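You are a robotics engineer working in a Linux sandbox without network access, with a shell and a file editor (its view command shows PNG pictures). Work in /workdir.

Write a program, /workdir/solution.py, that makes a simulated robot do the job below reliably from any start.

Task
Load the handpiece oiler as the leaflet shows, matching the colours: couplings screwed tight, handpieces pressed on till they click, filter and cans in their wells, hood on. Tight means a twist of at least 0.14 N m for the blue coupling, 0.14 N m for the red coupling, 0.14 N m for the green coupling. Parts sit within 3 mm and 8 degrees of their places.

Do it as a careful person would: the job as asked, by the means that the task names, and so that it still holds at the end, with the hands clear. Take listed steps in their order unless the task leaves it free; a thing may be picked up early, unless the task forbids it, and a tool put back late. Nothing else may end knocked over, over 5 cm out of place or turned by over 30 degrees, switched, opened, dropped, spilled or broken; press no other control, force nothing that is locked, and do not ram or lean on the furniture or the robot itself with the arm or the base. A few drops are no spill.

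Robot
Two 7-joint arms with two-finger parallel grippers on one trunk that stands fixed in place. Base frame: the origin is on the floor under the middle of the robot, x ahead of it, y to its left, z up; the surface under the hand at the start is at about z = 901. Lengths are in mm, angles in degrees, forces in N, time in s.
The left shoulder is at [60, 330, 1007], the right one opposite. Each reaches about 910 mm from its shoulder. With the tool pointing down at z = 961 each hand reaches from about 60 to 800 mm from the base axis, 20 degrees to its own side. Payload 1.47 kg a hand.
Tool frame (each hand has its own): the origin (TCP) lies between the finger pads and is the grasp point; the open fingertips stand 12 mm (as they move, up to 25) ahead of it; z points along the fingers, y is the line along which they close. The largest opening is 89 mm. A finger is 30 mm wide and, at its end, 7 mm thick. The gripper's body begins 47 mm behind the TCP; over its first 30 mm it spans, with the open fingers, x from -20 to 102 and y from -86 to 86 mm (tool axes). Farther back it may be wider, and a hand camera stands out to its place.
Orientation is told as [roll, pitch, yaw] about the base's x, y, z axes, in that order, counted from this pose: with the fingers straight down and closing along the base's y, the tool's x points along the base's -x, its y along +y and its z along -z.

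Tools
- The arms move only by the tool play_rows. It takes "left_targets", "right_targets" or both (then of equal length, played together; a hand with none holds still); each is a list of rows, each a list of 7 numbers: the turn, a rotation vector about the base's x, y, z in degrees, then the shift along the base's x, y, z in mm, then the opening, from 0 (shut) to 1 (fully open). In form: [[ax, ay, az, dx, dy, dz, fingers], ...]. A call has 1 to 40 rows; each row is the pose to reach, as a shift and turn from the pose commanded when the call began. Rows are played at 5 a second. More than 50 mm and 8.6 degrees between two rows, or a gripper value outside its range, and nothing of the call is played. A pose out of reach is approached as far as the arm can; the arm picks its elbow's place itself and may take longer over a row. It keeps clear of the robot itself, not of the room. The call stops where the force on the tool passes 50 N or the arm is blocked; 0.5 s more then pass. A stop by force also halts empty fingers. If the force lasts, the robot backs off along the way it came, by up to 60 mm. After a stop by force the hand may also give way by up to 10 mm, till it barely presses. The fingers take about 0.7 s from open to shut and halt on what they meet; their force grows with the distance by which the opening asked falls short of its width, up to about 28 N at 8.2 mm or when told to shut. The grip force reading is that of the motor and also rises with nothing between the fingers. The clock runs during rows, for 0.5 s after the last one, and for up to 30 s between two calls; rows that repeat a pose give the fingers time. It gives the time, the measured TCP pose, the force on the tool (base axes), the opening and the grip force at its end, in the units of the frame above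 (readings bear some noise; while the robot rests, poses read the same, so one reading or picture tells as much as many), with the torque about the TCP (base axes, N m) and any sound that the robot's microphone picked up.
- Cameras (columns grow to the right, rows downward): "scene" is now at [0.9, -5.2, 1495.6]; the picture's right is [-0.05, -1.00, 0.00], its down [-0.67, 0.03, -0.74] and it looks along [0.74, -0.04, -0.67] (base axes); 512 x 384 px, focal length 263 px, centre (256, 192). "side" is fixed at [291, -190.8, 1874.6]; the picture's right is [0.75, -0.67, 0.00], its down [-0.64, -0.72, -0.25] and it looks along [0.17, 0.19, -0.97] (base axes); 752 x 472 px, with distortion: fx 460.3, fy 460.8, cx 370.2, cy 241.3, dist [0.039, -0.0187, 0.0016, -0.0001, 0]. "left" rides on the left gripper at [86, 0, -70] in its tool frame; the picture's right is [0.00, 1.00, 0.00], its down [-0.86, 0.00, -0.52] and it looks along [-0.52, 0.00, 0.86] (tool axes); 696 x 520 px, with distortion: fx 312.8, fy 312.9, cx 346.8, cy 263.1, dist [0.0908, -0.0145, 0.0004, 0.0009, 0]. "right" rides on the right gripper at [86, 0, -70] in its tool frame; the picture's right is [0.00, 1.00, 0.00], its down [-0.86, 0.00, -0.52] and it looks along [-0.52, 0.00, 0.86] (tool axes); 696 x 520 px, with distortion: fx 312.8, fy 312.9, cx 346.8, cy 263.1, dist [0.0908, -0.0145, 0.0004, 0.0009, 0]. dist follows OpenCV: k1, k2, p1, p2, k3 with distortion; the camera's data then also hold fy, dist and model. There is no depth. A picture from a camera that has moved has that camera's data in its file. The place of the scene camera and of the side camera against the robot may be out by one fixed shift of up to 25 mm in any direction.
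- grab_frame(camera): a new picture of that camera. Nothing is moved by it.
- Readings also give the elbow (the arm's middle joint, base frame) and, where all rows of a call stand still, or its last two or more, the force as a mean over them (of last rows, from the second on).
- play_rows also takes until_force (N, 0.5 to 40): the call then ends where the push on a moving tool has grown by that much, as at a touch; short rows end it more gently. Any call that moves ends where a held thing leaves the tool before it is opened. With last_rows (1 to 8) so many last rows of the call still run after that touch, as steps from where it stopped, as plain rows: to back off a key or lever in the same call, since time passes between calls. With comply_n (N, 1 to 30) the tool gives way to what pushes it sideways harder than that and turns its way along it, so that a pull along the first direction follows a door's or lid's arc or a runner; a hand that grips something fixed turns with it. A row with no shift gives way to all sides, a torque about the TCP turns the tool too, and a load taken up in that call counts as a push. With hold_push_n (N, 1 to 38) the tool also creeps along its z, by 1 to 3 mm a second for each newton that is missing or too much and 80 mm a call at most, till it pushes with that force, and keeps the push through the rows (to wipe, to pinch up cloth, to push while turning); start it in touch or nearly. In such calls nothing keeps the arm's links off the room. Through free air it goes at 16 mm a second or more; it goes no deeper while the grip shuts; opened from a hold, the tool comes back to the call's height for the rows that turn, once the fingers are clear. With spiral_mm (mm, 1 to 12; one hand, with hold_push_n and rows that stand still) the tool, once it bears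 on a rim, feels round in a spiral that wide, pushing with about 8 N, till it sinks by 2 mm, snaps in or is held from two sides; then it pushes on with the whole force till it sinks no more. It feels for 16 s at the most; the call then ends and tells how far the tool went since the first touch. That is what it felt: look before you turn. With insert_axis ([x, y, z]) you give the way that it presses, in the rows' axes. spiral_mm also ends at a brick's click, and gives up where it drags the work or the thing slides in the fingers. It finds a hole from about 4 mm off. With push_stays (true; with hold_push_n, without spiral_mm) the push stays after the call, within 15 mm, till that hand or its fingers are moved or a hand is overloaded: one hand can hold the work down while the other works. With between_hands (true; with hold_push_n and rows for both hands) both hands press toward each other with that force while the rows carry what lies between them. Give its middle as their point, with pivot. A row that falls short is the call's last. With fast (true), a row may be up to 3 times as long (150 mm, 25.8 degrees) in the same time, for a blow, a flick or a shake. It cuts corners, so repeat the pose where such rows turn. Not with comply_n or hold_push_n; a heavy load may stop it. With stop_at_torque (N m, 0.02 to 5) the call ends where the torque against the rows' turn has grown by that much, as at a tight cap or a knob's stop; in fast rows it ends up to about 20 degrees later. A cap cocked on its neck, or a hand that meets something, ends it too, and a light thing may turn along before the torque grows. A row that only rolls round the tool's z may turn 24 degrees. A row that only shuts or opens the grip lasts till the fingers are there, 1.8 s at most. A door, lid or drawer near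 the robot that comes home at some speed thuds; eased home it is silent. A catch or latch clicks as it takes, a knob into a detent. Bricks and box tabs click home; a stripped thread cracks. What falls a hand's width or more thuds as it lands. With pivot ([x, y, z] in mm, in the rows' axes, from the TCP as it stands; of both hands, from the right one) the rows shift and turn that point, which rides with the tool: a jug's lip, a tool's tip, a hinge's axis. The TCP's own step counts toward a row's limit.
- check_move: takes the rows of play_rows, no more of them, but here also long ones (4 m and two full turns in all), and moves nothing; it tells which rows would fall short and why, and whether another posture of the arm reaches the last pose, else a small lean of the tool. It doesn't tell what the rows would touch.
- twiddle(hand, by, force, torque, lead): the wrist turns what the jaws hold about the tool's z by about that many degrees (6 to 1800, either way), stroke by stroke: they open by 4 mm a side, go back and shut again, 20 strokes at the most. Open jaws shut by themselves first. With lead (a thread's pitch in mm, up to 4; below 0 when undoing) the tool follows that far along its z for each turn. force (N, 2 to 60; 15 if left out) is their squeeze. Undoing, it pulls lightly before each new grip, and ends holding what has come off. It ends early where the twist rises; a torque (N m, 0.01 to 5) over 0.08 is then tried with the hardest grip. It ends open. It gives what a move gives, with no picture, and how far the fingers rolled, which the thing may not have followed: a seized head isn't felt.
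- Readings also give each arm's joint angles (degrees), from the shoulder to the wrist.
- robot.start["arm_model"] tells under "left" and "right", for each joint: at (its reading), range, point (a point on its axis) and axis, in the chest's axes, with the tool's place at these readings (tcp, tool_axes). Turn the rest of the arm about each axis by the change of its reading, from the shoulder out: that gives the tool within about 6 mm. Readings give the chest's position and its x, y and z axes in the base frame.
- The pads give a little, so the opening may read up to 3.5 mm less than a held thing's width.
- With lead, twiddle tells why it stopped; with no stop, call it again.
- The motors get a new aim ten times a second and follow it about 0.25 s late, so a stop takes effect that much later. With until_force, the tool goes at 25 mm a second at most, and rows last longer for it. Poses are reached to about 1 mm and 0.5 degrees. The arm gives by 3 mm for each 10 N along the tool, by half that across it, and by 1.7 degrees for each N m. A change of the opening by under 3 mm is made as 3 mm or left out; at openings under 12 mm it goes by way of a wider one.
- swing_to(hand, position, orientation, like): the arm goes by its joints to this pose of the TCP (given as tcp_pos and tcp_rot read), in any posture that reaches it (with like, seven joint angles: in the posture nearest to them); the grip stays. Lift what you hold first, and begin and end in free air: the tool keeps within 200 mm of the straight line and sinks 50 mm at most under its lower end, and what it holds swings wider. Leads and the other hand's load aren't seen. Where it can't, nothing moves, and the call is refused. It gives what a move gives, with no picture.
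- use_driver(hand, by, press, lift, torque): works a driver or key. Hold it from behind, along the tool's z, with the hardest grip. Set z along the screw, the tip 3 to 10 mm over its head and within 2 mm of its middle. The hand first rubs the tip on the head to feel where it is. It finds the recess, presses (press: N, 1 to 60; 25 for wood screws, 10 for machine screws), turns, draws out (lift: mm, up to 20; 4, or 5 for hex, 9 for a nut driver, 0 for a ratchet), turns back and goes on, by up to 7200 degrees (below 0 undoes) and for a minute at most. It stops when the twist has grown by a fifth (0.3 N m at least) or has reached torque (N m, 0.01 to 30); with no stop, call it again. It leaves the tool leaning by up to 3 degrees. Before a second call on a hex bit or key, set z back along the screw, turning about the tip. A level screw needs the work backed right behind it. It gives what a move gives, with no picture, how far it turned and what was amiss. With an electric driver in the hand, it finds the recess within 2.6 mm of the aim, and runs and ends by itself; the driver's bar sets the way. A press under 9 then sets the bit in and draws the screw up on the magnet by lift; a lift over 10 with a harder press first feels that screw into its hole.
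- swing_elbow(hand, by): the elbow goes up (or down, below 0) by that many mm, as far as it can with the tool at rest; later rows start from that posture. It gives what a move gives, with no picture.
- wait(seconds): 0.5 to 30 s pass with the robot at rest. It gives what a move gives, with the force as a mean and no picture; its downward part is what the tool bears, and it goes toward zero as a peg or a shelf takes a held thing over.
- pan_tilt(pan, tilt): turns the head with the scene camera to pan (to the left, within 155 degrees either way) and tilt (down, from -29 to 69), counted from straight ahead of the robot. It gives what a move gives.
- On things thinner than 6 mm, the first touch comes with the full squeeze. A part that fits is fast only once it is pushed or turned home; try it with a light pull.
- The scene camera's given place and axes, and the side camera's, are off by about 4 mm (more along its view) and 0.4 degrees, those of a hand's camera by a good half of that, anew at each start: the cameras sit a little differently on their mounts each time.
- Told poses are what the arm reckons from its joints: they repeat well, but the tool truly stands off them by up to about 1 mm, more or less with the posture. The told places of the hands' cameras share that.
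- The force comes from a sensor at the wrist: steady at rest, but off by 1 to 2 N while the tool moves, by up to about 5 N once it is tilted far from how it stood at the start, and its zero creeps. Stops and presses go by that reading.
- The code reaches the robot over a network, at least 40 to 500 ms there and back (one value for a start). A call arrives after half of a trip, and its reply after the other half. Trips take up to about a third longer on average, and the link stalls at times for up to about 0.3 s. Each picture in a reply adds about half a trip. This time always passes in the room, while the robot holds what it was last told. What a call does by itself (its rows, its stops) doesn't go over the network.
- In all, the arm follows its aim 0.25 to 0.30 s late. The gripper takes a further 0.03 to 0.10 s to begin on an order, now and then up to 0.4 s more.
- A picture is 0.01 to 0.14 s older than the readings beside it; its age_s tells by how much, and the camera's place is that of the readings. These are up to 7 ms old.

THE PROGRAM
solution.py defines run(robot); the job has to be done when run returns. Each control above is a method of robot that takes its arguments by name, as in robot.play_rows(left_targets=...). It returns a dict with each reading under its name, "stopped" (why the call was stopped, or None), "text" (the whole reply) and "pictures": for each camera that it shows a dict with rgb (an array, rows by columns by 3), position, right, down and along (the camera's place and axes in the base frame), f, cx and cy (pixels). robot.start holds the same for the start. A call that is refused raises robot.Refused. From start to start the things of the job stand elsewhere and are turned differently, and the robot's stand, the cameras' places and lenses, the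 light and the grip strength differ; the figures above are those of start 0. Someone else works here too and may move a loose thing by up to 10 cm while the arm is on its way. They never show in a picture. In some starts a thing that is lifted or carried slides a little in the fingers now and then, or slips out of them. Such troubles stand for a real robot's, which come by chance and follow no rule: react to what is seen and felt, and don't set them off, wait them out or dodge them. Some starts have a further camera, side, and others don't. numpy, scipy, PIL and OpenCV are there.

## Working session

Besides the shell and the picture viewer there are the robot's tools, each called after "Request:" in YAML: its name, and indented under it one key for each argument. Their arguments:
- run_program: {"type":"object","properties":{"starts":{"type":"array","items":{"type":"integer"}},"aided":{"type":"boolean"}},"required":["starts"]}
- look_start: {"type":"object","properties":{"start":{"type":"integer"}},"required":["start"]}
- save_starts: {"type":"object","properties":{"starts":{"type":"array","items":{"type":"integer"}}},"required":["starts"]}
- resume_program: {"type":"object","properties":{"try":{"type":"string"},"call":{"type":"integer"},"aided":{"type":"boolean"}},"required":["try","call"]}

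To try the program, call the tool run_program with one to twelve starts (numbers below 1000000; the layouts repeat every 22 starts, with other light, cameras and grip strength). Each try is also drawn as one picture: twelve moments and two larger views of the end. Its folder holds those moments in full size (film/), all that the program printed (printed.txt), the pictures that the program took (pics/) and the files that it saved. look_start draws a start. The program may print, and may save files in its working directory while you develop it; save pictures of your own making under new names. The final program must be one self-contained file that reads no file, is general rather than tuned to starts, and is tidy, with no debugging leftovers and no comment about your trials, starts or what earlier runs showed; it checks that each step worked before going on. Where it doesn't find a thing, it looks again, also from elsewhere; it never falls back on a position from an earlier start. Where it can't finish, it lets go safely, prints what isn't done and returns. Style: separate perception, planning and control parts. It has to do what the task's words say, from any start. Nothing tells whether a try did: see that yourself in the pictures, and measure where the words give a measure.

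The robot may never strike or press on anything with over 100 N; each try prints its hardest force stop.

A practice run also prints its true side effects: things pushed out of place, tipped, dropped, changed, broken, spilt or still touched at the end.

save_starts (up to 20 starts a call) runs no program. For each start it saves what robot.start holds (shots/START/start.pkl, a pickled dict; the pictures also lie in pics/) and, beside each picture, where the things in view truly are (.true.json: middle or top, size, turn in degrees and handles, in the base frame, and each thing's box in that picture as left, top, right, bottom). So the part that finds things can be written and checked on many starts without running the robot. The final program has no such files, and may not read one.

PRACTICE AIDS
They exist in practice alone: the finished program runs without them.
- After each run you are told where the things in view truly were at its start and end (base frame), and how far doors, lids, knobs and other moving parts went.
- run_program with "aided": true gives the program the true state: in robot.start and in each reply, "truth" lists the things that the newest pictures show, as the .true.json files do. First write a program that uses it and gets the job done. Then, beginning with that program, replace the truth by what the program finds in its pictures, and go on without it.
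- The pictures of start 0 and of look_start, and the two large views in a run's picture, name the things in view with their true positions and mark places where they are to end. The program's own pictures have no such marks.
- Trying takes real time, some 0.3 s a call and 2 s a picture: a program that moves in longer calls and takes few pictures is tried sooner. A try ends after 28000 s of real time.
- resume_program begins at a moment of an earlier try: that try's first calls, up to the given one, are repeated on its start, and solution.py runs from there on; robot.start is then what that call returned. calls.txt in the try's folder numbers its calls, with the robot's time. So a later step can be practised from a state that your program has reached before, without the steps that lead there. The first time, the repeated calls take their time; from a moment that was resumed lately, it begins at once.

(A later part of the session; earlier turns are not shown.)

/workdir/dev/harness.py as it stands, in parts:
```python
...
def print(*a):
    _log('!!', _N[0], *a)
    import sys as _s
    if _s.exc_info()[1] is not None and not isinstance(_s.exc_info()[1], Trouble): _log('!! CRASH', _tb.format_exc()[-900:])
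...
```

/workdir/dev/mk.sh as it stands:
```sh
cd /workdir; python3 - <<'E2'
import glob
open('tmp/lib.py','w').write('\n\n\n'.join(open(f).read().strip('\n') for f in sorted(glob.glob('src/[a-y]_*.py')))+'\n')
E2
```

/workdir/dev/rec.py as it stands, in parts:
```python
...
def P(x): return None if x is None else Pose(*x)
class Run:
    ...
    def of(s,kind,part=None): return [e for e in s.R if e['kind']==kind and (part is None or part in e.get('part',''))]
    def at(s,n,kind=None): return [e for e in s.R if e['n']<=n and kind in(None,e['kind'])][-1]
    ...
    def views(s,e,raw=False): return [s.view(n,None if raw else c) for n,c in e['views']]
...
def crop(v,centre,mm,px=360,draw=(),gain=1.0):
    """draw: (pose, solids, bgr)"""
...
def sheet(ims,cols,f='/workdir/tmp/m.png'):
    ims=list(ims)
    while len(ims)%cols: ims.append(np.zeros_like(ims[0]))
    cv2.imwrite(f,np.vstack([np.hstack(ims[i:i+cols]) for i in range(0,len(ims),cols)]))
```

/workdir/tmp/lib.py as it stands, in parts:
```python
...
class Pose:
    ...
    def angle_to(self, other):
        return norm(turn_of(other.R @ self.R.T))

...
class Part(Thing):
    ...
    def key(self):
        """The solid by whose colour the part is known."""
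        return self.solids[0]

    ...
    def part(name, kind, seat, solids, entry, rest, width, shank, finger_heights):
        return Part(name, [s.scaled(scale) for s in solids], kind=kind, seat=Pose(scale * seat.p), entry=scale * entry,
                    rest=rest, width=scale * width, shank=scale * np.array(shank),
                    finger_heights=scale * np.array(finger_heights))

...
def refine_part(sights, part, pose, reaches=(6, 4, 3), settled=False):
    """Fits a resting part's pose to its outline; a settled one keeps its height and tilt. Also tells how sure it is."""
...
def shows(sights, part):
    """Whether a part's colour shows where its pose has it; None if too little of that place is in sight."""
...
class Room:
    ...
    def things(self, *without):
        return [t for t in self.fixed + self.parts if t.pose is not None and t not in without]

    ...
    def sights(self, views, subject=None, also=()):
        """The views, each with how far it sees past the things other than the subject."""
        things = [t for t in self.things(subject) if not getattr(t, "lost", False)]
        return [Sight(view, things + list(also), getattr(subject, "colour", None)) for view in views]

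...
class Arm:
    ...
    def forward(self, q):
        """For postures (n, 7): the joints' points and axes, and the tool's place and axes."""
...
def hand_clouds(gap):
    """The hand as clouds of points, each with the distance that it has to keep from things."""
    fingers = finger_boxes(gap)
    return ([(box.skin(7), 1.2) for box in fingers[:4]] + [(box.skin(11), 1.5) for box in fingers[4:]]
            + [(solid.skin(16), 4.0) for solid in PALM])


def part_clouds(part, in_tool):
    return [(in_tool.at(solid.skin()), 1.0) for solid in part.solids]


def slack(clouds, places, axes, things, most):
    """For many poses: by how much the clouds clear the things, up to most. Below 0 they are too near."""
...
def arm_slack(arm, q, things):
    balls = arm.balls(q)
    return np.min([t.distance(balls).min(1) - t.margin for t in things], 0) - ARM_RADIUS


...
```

```bash
cd /workdir; sh dev/mk.sh; cat > /tmp/a.py <<'E'
import sys; sys.path.insert(0,'/workdir/dev')
from rec import *
R=Run('020_start113')
ims=[]
for e in R.of('shift','cleaner'):
    room=R.room(e); part=room.P['cleaner can']; vs=R.views(e); sights=room.sights(vs,part)
    pose,sure=refine_part(sights,part,part.pose,(9,4,3),settled=True)
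    print(e['n'],shows(sights,part),round(sure,2),pose.at(part.key.middle)-part.pose.at(part.key.middle),round(pose.angle_to(part.pose),1))
    ims.append(crop(vs[0],part.centre,110,380,[(part.pose,part.solids,(0,255,0)),(pose,part.solids,(0,0,255))]))
sheet(ims,4)
for e in R.of('route'):
    room=R.room(e); arm=R.arms['left']; h=e['hands']['left']; part=room.P[h['load']]
    clouds=hand_clouds(46)+part_clouds(part,P(h['lit']))
    for nm,q in(('a',e['a']),('b',e['b'])):
        print(e['n'],nm,[(t.name,round(float(slack(clouds,*arm.forward([q])[2:],[t],45)[0]),1),round(float(arm_slack(arm,np.array([q]),[t])[0]))) for t in room.things(part) if slack(clouds,*arm.forward([q])[2:],[t],45)[0]<30 or arm_slack(arm,np.array([q]),[t])[0]<30])
print([(t.name,t.pose.p,[(s.low,s.high) for s in t.solids]) for t in room.fixed if t.name in('cloth','leaflet')])
E
python3 /tmp/a.py
```

```text
838 True 0.61 [0.3 3.1 0. ] 0.5
890 False 0.0 [0. 0. 0.] 0.0
937 False 0.0 [0. 0. 0.] 0.0
984 True 0.4 [ 0.8 -8.2  0. ] 0.9
1032 False 0.0 [0. 0. 0.] 0.0
1081 True 0.58 [ 1.2 -0.7 -0. ] 1.4
1134 False 0.19 [ 1.5 -3.7  0. ] 3.2
1181 True 0.51 [ 0.3 -9.4  0. ] 0.8
1229 True 0.67 [ 1.  -3.1  0. ] 0.1
1278 True 0.67 [0.5 0.6 0. ] 0.2
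1330 True 0.4 [ 1.3 -9.5 -0. ] 0.6
841 a [('cloth', -8.0, 128), ('splash hood', 1.2, 144)]
841 b []
841 a [('cloth', -8.0, 128), ('splash hood', 1.2, 144)]
841 b [('trunk', 45.0, 8)]
1084 a [('cloth', -8.0, 127), ('splash hood', 6.0, 198)]
1084 b [('oiler', 17.7, 185), ('mist filter', 28.5, 186)]
1084 a [('cloth', -8.0, 127), ('splash hood', 6.0, 198)]
1084 b [('trunk', 45.0, 22)]
1281 a [('cloth', -5.2, 130), ('splash hood', 0.2, 144)]
1281 b []
1281 a [('cloth', -5.2, 130), ('splash hood', 0.2, 144)]
1281 b [('trunk', 45.0, 9)]
[('cloth', array([591.2,  35. , 915.4]), [(array([-160. , -640. ,   -7.7]), array([ 206. , -340. ,   37.3])), (array([-115. , -595. ,   -7.7]), array([ 161. , -385. ,  112.3]))]), ('cloth', array([591.2,  35. , 915.4]), [(array([-106. ,  386. ,   -7.7]), array([140. , 686. ,  37.3])), (array([-61. , 431. ,  -7.7]), array([ 95. , 641. , 112.3]))]), ('leaflet', array([737.8,  37.7, 907.7]), [((0, np.float64(-236.0), 0), (250, np.float64(186.0), 295))])]
```

View /workdir/tmp/m.png

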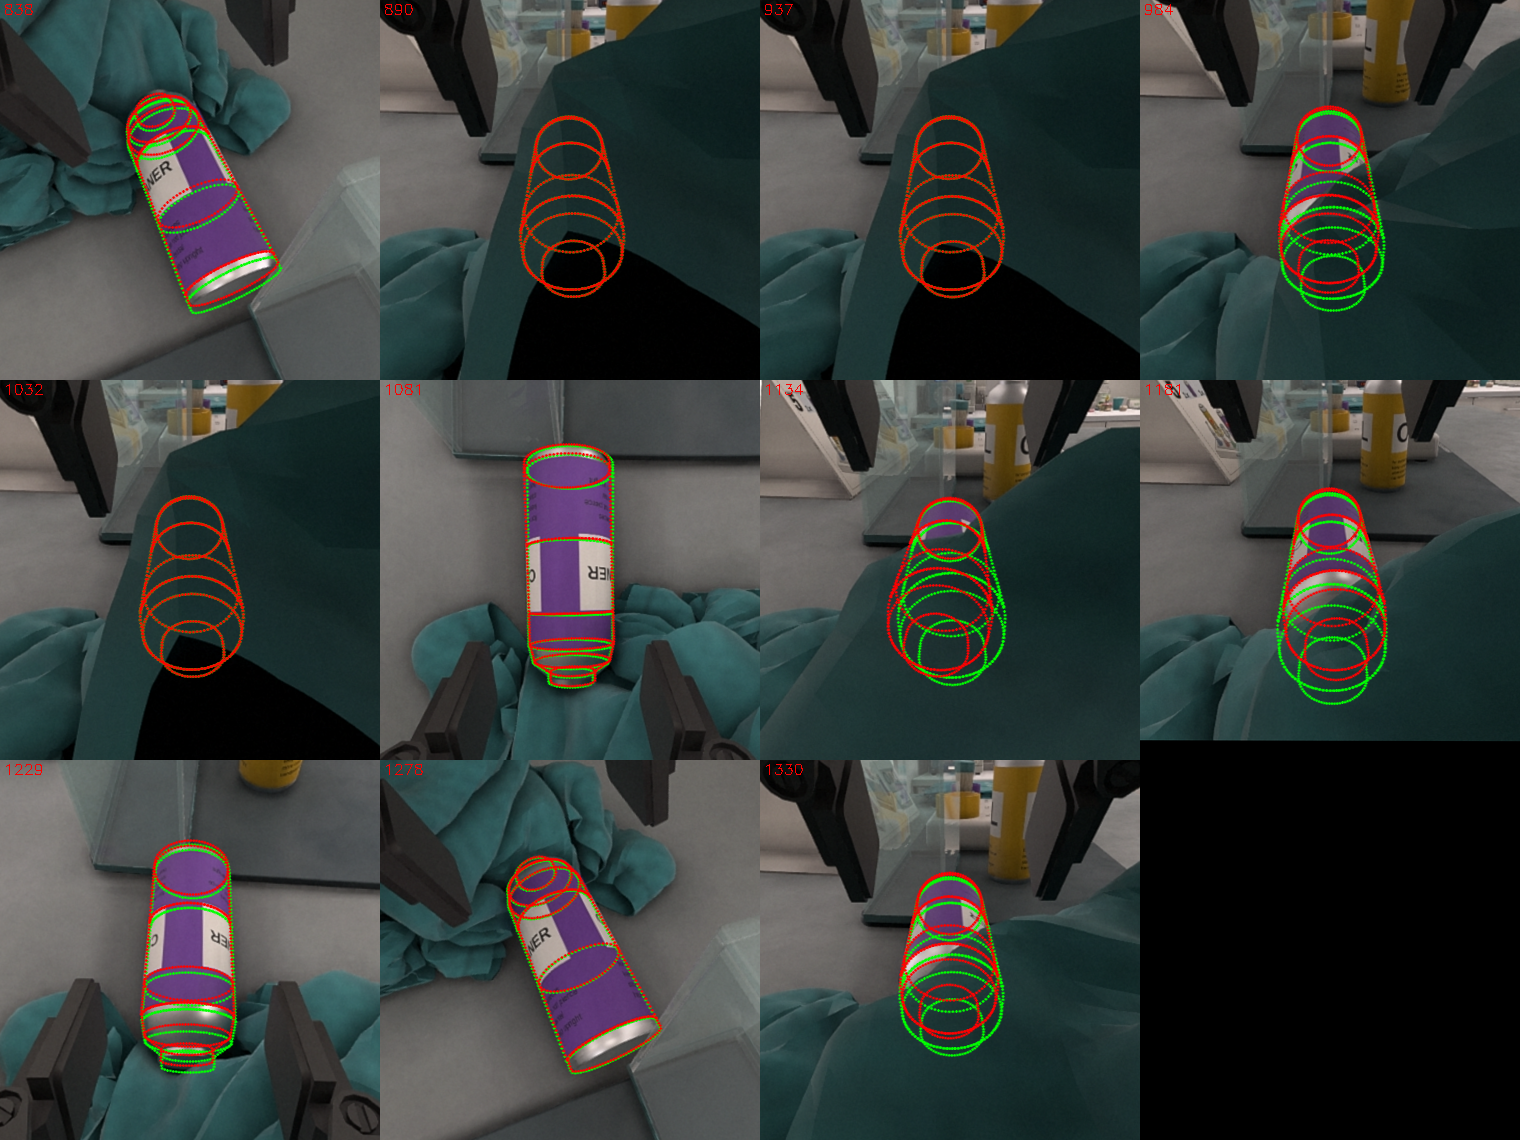

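```bash
cd /workdir; cat src/e_find.py
```

```text
def visible_outline(sight, pose, solid, own, scale=1.0):
    """The part of a solid's outline that a view shows: points in the thing's frame, their pixels and normals."""
    points, normals = outline(sight.view, pose, solid.scaled(scale))
    pixels, seen = sight.sees(pose.at(points), solid)
    points, eye = points / scale, pose.local(sight.view.camera.p) / scale
    seen &= ~hidden(points, eye, screens(solid, own), 0.6 if solid.colour in HUES else -0.3)
    return points[seen], pixels[seen], normals[seen]


def fit_outlines(sights, solids, place, spreads, reaches, own=()):
    """Moves a model until the outlines of its solids lie on the edges in all views.

    place(change) gives pose and scale, spreads tell how large each change may be expected, and own are the model's
    solids that may hide one another. Gives pose, scale and the share of the visible outline that fits.
    """
    spreads = np.array(spreads, float)
    change, fitting = np.zeros(len(spreads)), 0.0
    for reach in reaches:
        pose, scale = place(change)
        matches, visible = [], 0
        for sight, solid in itertools.product(sights, solids):
            points, pixels, normals = visible_outline(sight, pose, solid, own, scale)
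            if len(points):
                offsets, found = find_edges(sight.view, pixels, normals, solid.colour, reach)
                visible += len(points)
                edges = pixels + offsets[:, None] * normals
                matches.append((sight.view, points[found], normals[found], edges[found]))
        if not matches:
            break

        def misfit(c):
            at, size = place(c)
            return np.concatenate([((v.project(at.at(size * p)) - edge) * n).sum(1) for v, p, n, edge in matches])

        def cost(c):
            off = misfit(c) / (0.2 * reach)
            return np.append(0.5 * np.sign(off) * np.sqrt(np.log1p(off ** 2)), c / spreads)

        change = least_squares(cost, change, x_scale=spreads, max_nfev=12).x
        fitting = (np.abs(misfit(change)) < 1.3).sum() / max(visible, 12)
    return *place(change), float(fitting)


def screens(solid, solids):
    """Those of a thing's solids that may hide some of this one."""
    return [] if isinstance(solid, Band) else [s for s in solids if s is not solid]


def hidden(points, eye, solids, depth=0.0):
    """Which points lie behind one of the solids as seen from the eye, all in one frame."""
    if not solids:
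        return np.zeros(points.shape[:-1], bool)
    along = np.array([2, 5, 9, 14, 20, 28, 38, 50, 65, 80, 95.0])
    way = points[..., None, :] + along[:, None] * unit(eye - points)[..., None, :]
    return np.any([(s.distance(way) < -depth).any(-1) for s in solids], 0)


def probes(solid, eyes, margins):
    """For each eye: 20 points that should show a solid's colour, and then 20 that lie a margin outside of it."""
    sights = unit(eyes - solid.middle)
    across = unit(np.cross(sights, UP + 1e-3 * X))[:, None]
    margins = margins[:, None, None]
    if isinstance(solid, Band):
        front = front_arcs(solid, eyes, np.linspace(-0.6, 0.6, 10)) + solid.middle
        half = (solid.high - solid.low) / 2 * UP
        beyond = half + margins * UP / np.maximum(np.hypot(sights[:, 0], sights[:, 1]), 0.3)[:, None, None]
        flanks = [solid.middle + a * half / 2 + b * (solid.radius + margins) * across for a in (-1, 1) for b in (-1, 1)]
        return np.concatenate([front - 0.4 * half, front + 0.4 * half, front[:, 1:9] - beyond, front[:, 1:9] + beyond,
                               *flanks], 1)
    round_about = np.linspace(0, 2 * np.pi, 10, endpoint=False)[:, None]
    outward = np.cos(round_about) * across + np.sin(round_about) * np.cross(sights[:, None], across)
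    corners = solid.corners(12) - solid.middle
    rim = corners[(outward @ corners.T).argmax(2)]
    rim, outward = (np.concatenate([a, (a + np.roll(a, 1, 1)) / 2], 1) for a in (rim, outward))
    return solid.middle + np.concatenate([0.75 * rim, rim + margins * outward], 1)


def agreement(sights, solids, places, axes, own=()):
    """For many poses: how well the solids are filled with their colours, and free of them just outside (0 to 1)."""
    scores = []
    for solid in solids:
        middles = places + axes @ solid.middle
        total, weight = np.zeros(len(places)), np.zeros(len(places))
        for sight in sights:
            view = sight.view
            pixels = view.project(middles)
            if not ((pixels > -30) & (pixels < view.size + 30)).all(1).any():
                continue
            eyes = np.einsum("nij,ni->nj", axes, view.camera.p - places)
            distances = np.linalg.norm(middles - view.camera.p, axis=1)
            points = probes(solid, eyes, 1.5 + 1.8 * distances / view.focal[0])
            pixels, seen = sight.sees(places[:, None] + points @ axes.transpose(0, 2, 1), solid)
            seen[:, :20] &= ~hidden(points[:, :20], eyes[:, None], screens(solid, own))
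            share = sample(view.share(solid.colour), pixels) * seen
            inside, outside = (share[:, k].sum(1) / np.maximum(seen[:, k].sum(1), 1) for k in (np.s_[:20], np.s_[20:]))
            shown = seen[:, :20].mean(1) * (1 - unit(eyes - solid.middle)[:, 2] ** 2 * isinstance(solid, Band))
            total += shown * (inside - outside)
            weight += shown
        scores.append(total / (weight + 0.1))
    return np.mean(scores, 0)


def blobs(sight, colour):
    """Middles and areas of the patches of a colour."""
    mask = ((sight.view.share(colour) > 0.5) & (sight.view.open > sight.alike)).astype(np.uint8)
    _, _, stats, middles = cv2.connectedComponentsWithStats(cv2.morphologyEx(mask, cv2.MORPH_OPEN, np.ones((2, 2))))
    keep = np.flatnonzero(stats[1:, cv2.CC_STAT_AREA] >= 8) + 1
    keep = keep[np.argsort(-stats[keep, cv2.CC_STAT_AREA])][:25]
    return middles[keep] - 0.5, stats[keep, cv2.CC_STAT_AREA]


def stacked(poses):
    return np.array([p.p for p in poses]), np.array([p.R for p in poses])


def find_oiler(sights, surface_z):
    """The oiler's pose and scale, from its row of blue, red and green discs and its wells; or None."""
    poses = []
    for sight in sights:
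        view = sight.view
        spots = {mark: blobs(sight, mark.colour)[0][:5] for mark in OILER_MARKS if mark.colour != "teal"}
        for first, second in itertools.combinations([mark for mark in spots if len(spots[mark])], 2):
            apart = first.middle - second.middle
            for a, b in itertools.product(*(view.on_level(spots[mark], surface_z + BOARD_THICKNESS + mark.middle[2])
                                            for mark in (first, second))):
                if abs(norm(a - b) / norm(apart) - 1) < 0.2:
                    R = turn((azimuth(a - b) - azimuth(apart)) * UP)
                    poses.append(Pose((a + b - R @ (first.middle + second.middle)) / 2, R))
    for index in np.argsort(-agreement(sights, OILER_MARKS, *stacked(poses)))[:3] if poses else ():
        pose, scale, fitting = fit_outlines(sights, OILER_MARKS,
                                            lambda c: (poses[index].turned(c[3] * UP).shifted(c[:3]), 1 + c[4]),
                                            (10, 10, 10, 5, 0.1), (12, 8, 4, 3))
        if fitting > 0.4:
            return pose, scale
    return None


def anchor(sight, oiler):
    """Corrects a view's camera so that the oiler appears where it is known to be; False if it doesn't show there."""
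    view, marks = sight.view, coloured(oiler)
    seen, _, fitting = fit_outlines([sight], marks,
                                    lambda c: (oiler.pose.turned(c[3:], view.camera.p).shifted(c[:3]), 1.0),
                                    (1, 1, 1, 0.3, 0.3, 0.3), (9, 4, 3), marks)
    if fitting > 0.3:
        view.camera = oiler.pose @ seen.inv() @ view.camera
    return fitting > 0.3


def lowest_point(part, pose):
    return min(pose.at(s.corners(24))[:, 2].min() for s in part.solids)


def resting_poses(part):
    """The ways in which a part can stand or lie on a surface at height 0."""
    lying = [axes_along(heading(a), UP) for a in range(0, 360, 20)]
    standing = [turn(a * UP) for a in range(-90, 90, 15)] if part.kind == "hood" else [np.eye(3)]
    if part.kind == "filter":
        standing.append(turn(180 * X))
    return [Pose(-lowest_point(part, Pose(R=R)) * UP, R) for R in standing + lying]


def spigot_evidence(sights, coupling, pose):
    """How much the pictures speak for a coupling's ringed spigot being where this pose has it."""
    spigot, total = coupling.solids[1], 0.0
    for sight in sights:
        view = sight.view
        eye = pose.local(view.camera.p)
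        lines = np.array([[spigot.radius * heading(azimuth(eye) + a) + z * UP
                           for z in np.linspace(spigot.low + 2, spigot.high - 1, 20)] for a in (-50, -25, 0, 25, 50)])
        pixels, seen = sight.sees(pose.at(lines))
        plain = seen & (sample(view.share(coupling.colour), pixels) < 0.3)
        light = np.log(sample(view.grey, pixels) + 20)
        ripple = np.abs(light[:, 2:-2] - (light[:, :-4] + light[:, 4:]) / 2)
        total += (np.minimum(ripple, 0.25) * plain[:, :-4] * plain[:, 4:]).mean()
    return total


def outline_contrast(sight, part, pose, solids):
    """How plainly edges run along these solids' outlines: their sum for each of some small shifts of the picture."""
    outlines = [visible_outline(sight, pose, solid, opaque(part))[1:] for solid in solids]
    pixels, normals = (np.vstack(column) for column in zip(*outlines))
    shifts = np.mgrid[-1.6:1.7:0.4, -1.6:1.7:0.4].reshape(2, -1).T
    if not len(pixels):
        return np.zeros(len(shifts))
    at, step = pixels + shifts[:, None], 0.7 * normals
    across, along, outside = (np.linalg.norm(sample(sight.view.rgb, p + d) - sample(sight.view.rgb, p - d), axis=-1)
                              for p, d in ((at, step), (at, step[:, ::-1] * [1, -1]), (at + 2 * normals, step)))
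    return np.sqrt(np.maximum(across - along - outside, 0)).sum(1)


def aim_handpiece(sights, part, pose):
    """A handpiece's ring hardly tells whether it stands or which way it lies; its barrel's outline does."""
    ring = pose.at(part.key.middle)
    near = sorted(sights, key=lambda sight: norm(sight.view.camera.p - ring))[:4]
    poses = [Pose(ring - R @ part.key.middle, R)
             for R in [np.eye(3)] + [axes_along(heading(a), UP) for a in range(0, 360, 4)]]
    return max(poses, key=lambda p: sum(outline_contrast(s, part, p, part.solids[2:4]).max() for s in near)
               * (1.0 if abs(p.z[2]) < 0.8 else 1.6))


def spin_handpiece(sights, part, pose):
    """The pose turned about the handpiece's axis so that its neck and head lie on their outlines."""
    barrels = np.array([outline_contrast(sight, part, pose, part.solids[2:5]) for sight in sights])

    def contrast(spin):
        heads = [outline_contrast(sight, part, pose.turned(spin * pose.z), part.solids[5:]) for sight in sights]
        return (0.4 * barrels + heads).max(1).sum()

    spins = max(range(0, 360, 8), key=contrast) + np.arange(-15, 16)
    return pose.turned(spins[ndimage.gaussian_filter1d([contrast(spin) for spin in spins], 3.5).argmax()] * pose.z)


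def refine_part(sights, part, pose, reaches=(6, 4, 3), settled=False):
    """Fits a resting part's pose to its outline; a settled one keeps its height and tilt. Also tells how sure it is."""
    centre = pose.at(part.key.middle)
    lying = abs(pose.z[2]) < 0.8
    tip_axis = unit(np.cross(pose.z, UP)) if lying else np.zeros(3)

    def place(c):
        return pose.turned(c[4] * tip_axis, centre).turned(c[3] * UP, centre).shifted(c[:3]), 1.0

    may_turn = 20 if (lying and part.kind != "handpiece") or part.kind == "hood" else 1e-3
    spreads = (5, 5, 1e-2, may_turn, 1e-3) if settled else (5, 5, 4, may_turn, 8)
    fitted, _, fitting = fit_outlines(sights, coloured(part), place, spreads, reaches, opaque(part))
    return fitted, (fitting + colour_match(sights, part, [fitted])[0]) / 2


def colour_match(sights, part, poses):
    return agreement(sights, coloured(part), *stacked(poses), opaque(part))


def find_part(sights, part, ways, levels, allowed):
    """The pose of a part that rests in one of these ways, and how sure it is (0 to 1); None if it isn't seen.

    levels are the heights of the surfaces on which it may rest, and allowed(points, level) tells where it may be.
    """
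    size = norm(np.ptp(np.vstack([s.corners() for s in part.marks]), axis=0))
    middles = np.unique(np.linspace(part.marks[0].middle, part.marks[-1].middle, 5), axis=0)
    marks = [(way.R, way.R @ middle, round(way.at(middle)[2])) for way in ways for middle in middles]
    spots = {}
    for sight in sights:
        view = sight.view
        middles, areas = blobs(sight, part.colour)
        for height, z in itertools.product({mark[2] for mark in marks} if len(areas) else (), levels):
            points = view.on_level(middles, z + height)
            filled = areas * (view.camera.local(points)[:, 2] / view.focal[0] / size) ** 2
            for point in points[(filled > 0.012) & (filled < 1.0) & allowed(points, z)]:
                spots.setdefault((height, *np.round(point / 6)), (point, view.camera.p - point))

    def bulge(axis, to_eye):
        """A band shows on the near side of its middle."""
        return 0.75 * part.key.radius * unit(to_eye - (to_eye @ axis) * axis) if isinstance(part.key, Band) else 0

    tries = [Pose(point - bulge(R[:, 2], to_eye) - offset, R) for (height, *_), (point, to_eye) in spots.items()
             for R, offset, own_height in marks if own_height == height]
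    if not tries:
        return None, 0.0
    best = []
    for index in np.argsort(-colour_match(sights, part, tries))[:80]:
        pose = tries[index]
        if len(best) < 6 and all(norm(pose.at(part.key.middle) - b.at(part.key.middle)) > 12
                                 or pose.z @ b.z < 0.85 for b in best):
            best.append(pose)
    fits = [refine_part(sights, part, pose, (min(size / 4, 14), 5, 3)) for pose in best]
    pose, sureness = max(fits, key=lambda fit: fit[1])
    if abs(pose.z[2]) < 0.8 and part.kind == "coupling":
        turned_over = pose.turned(180 * pose.x, pose.at(part.key.middle))
        pose = max(pose, turned_over, key=lambda p: spigot_evidence(sights, part, p))
    elif abs(pose.z[2]) < 0.8 and part.kind == "handpiece":
        pose = aim_handpiece(sights, part, pose)
    return pose, sureness


def shows(sights, part):
    """Whether a part's colour shows where its pose has it; None if too little of that place is in sight."""
    shares = []
    for sight, solid in itertools.product(sights, part.marks):
        view = sight.view
        eye = part.pose.local([view.camera.p])
        points = probes(solid, eye, np.zeros(1))[0, :20]
        pixels, seen = sight.sees(part.pose.at(points))
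        seen &= ~hidden(points, eye, screens(solid, opaque(part)))
        end_on = isinstance(solid, Band) and abs(unit(eye - solid.middle)[0, 2]) > 0.88
        if seen.mean() > 0.6 and not end_on:
            shares.append(sample(cv2.dilate(view.share(part.colour), np.ones((5, 5))), pixels[seen]).mean())
    return bool(max(shares) > 0.22) if shares else None


def find_seated(sights, part, seat):
    """The pose of a part that sits in or over its seat, and how sure it is.

    A handpiece's spin is hard to see, so a small difference from the expected one is believed only in part.
    """
    tries = [seat.shifted(rise * UP) for rise in np.arange(0, part.entry + 2, 2)]
    rough = tries[colour_match(sights, part, tries).argmax()]
    spreads = (1, 1, 3, 0.5, 0.5, 1 if part.kind == "hood" else 1e-3)
    pose, _, fitting = fit_outlines(sights, coloured(part), lambda c: (rough.turned(c[3:]).shifted(c[:3]), 1.0),
                                    spreads, (5, 4, 3), opaque(part))
    pose.p[2] = max(pose.p[2], seat.p[2])
    if part.kind == "handpiece":
        spun = spin_handpiece(sights, part, pose)
        pose = pose.towards(spun, 0.65) if pose.angle_to(spun) < 15 else spun
    return pose, (fitting + colour_match(sights, part, [pose])[0]) / 2


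def find_held(sights, part, tool):
    """The pose of a part between the fingers, and how sure it is.

    It may well have slid down; any other change has to show plainly.
    """
    pivot = part.pose.at(part.pose.local(tool.at([0, 0, fingertip(part.width) - 10]))[2] * UP)
    ways = np.array([-part.pose.z, np.cross(tool.y, part.pose.z), tool.y])

    def slid(pose, c):
        return pose.turned(c[3] * tool.y, pivot).shifted(c[:3] @ ways)

    def grown(pose, by):
        """Grown about its mark: the size is left free, lest it be taken for a sign of the distance."""
        return pose.shifted(-by * pose.R @ part.key.middle), 1 + by

    def fit(swings, may_swing):
        slides = np.array(list(itertools.product(range(-6, 25, 3), range(-9, 10, 3), [0], swings)))
        tries = [slid(part.pose, c) for c in slides]
        unlikely = np.linalg.norm(slides * [1, 4, 0, 0.5], axis=1) / 200 + np.maximum(-slides[:, 0], 0) / 30
        rough = tries[(colour_match(sights, part, tries) - unlikely).argmax()]
        pose, size, fitting = fit_outlines(sights, coloured(part), lambda c: grown(slid(rough, c), c[4]),
                                           (2.5, 2, 0.7, may_swing, 0.1), (8, 4, 3), opaque(part))
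        pose = grown(pose, 1 - size)[0]
        return pose, (fitting + colour_match(sights, part, [pose])[0]) / 2

    straight, swung = fit([0], 0.3), fit(range(-36, 37, 6), 3)
    tilt_shows = len(coloured(part)) > 1 or swung[0].angle_to(part.pose) > 9
    return swung if tilt_shows and swung[1] > straight[1] + 0.07 else straight
```

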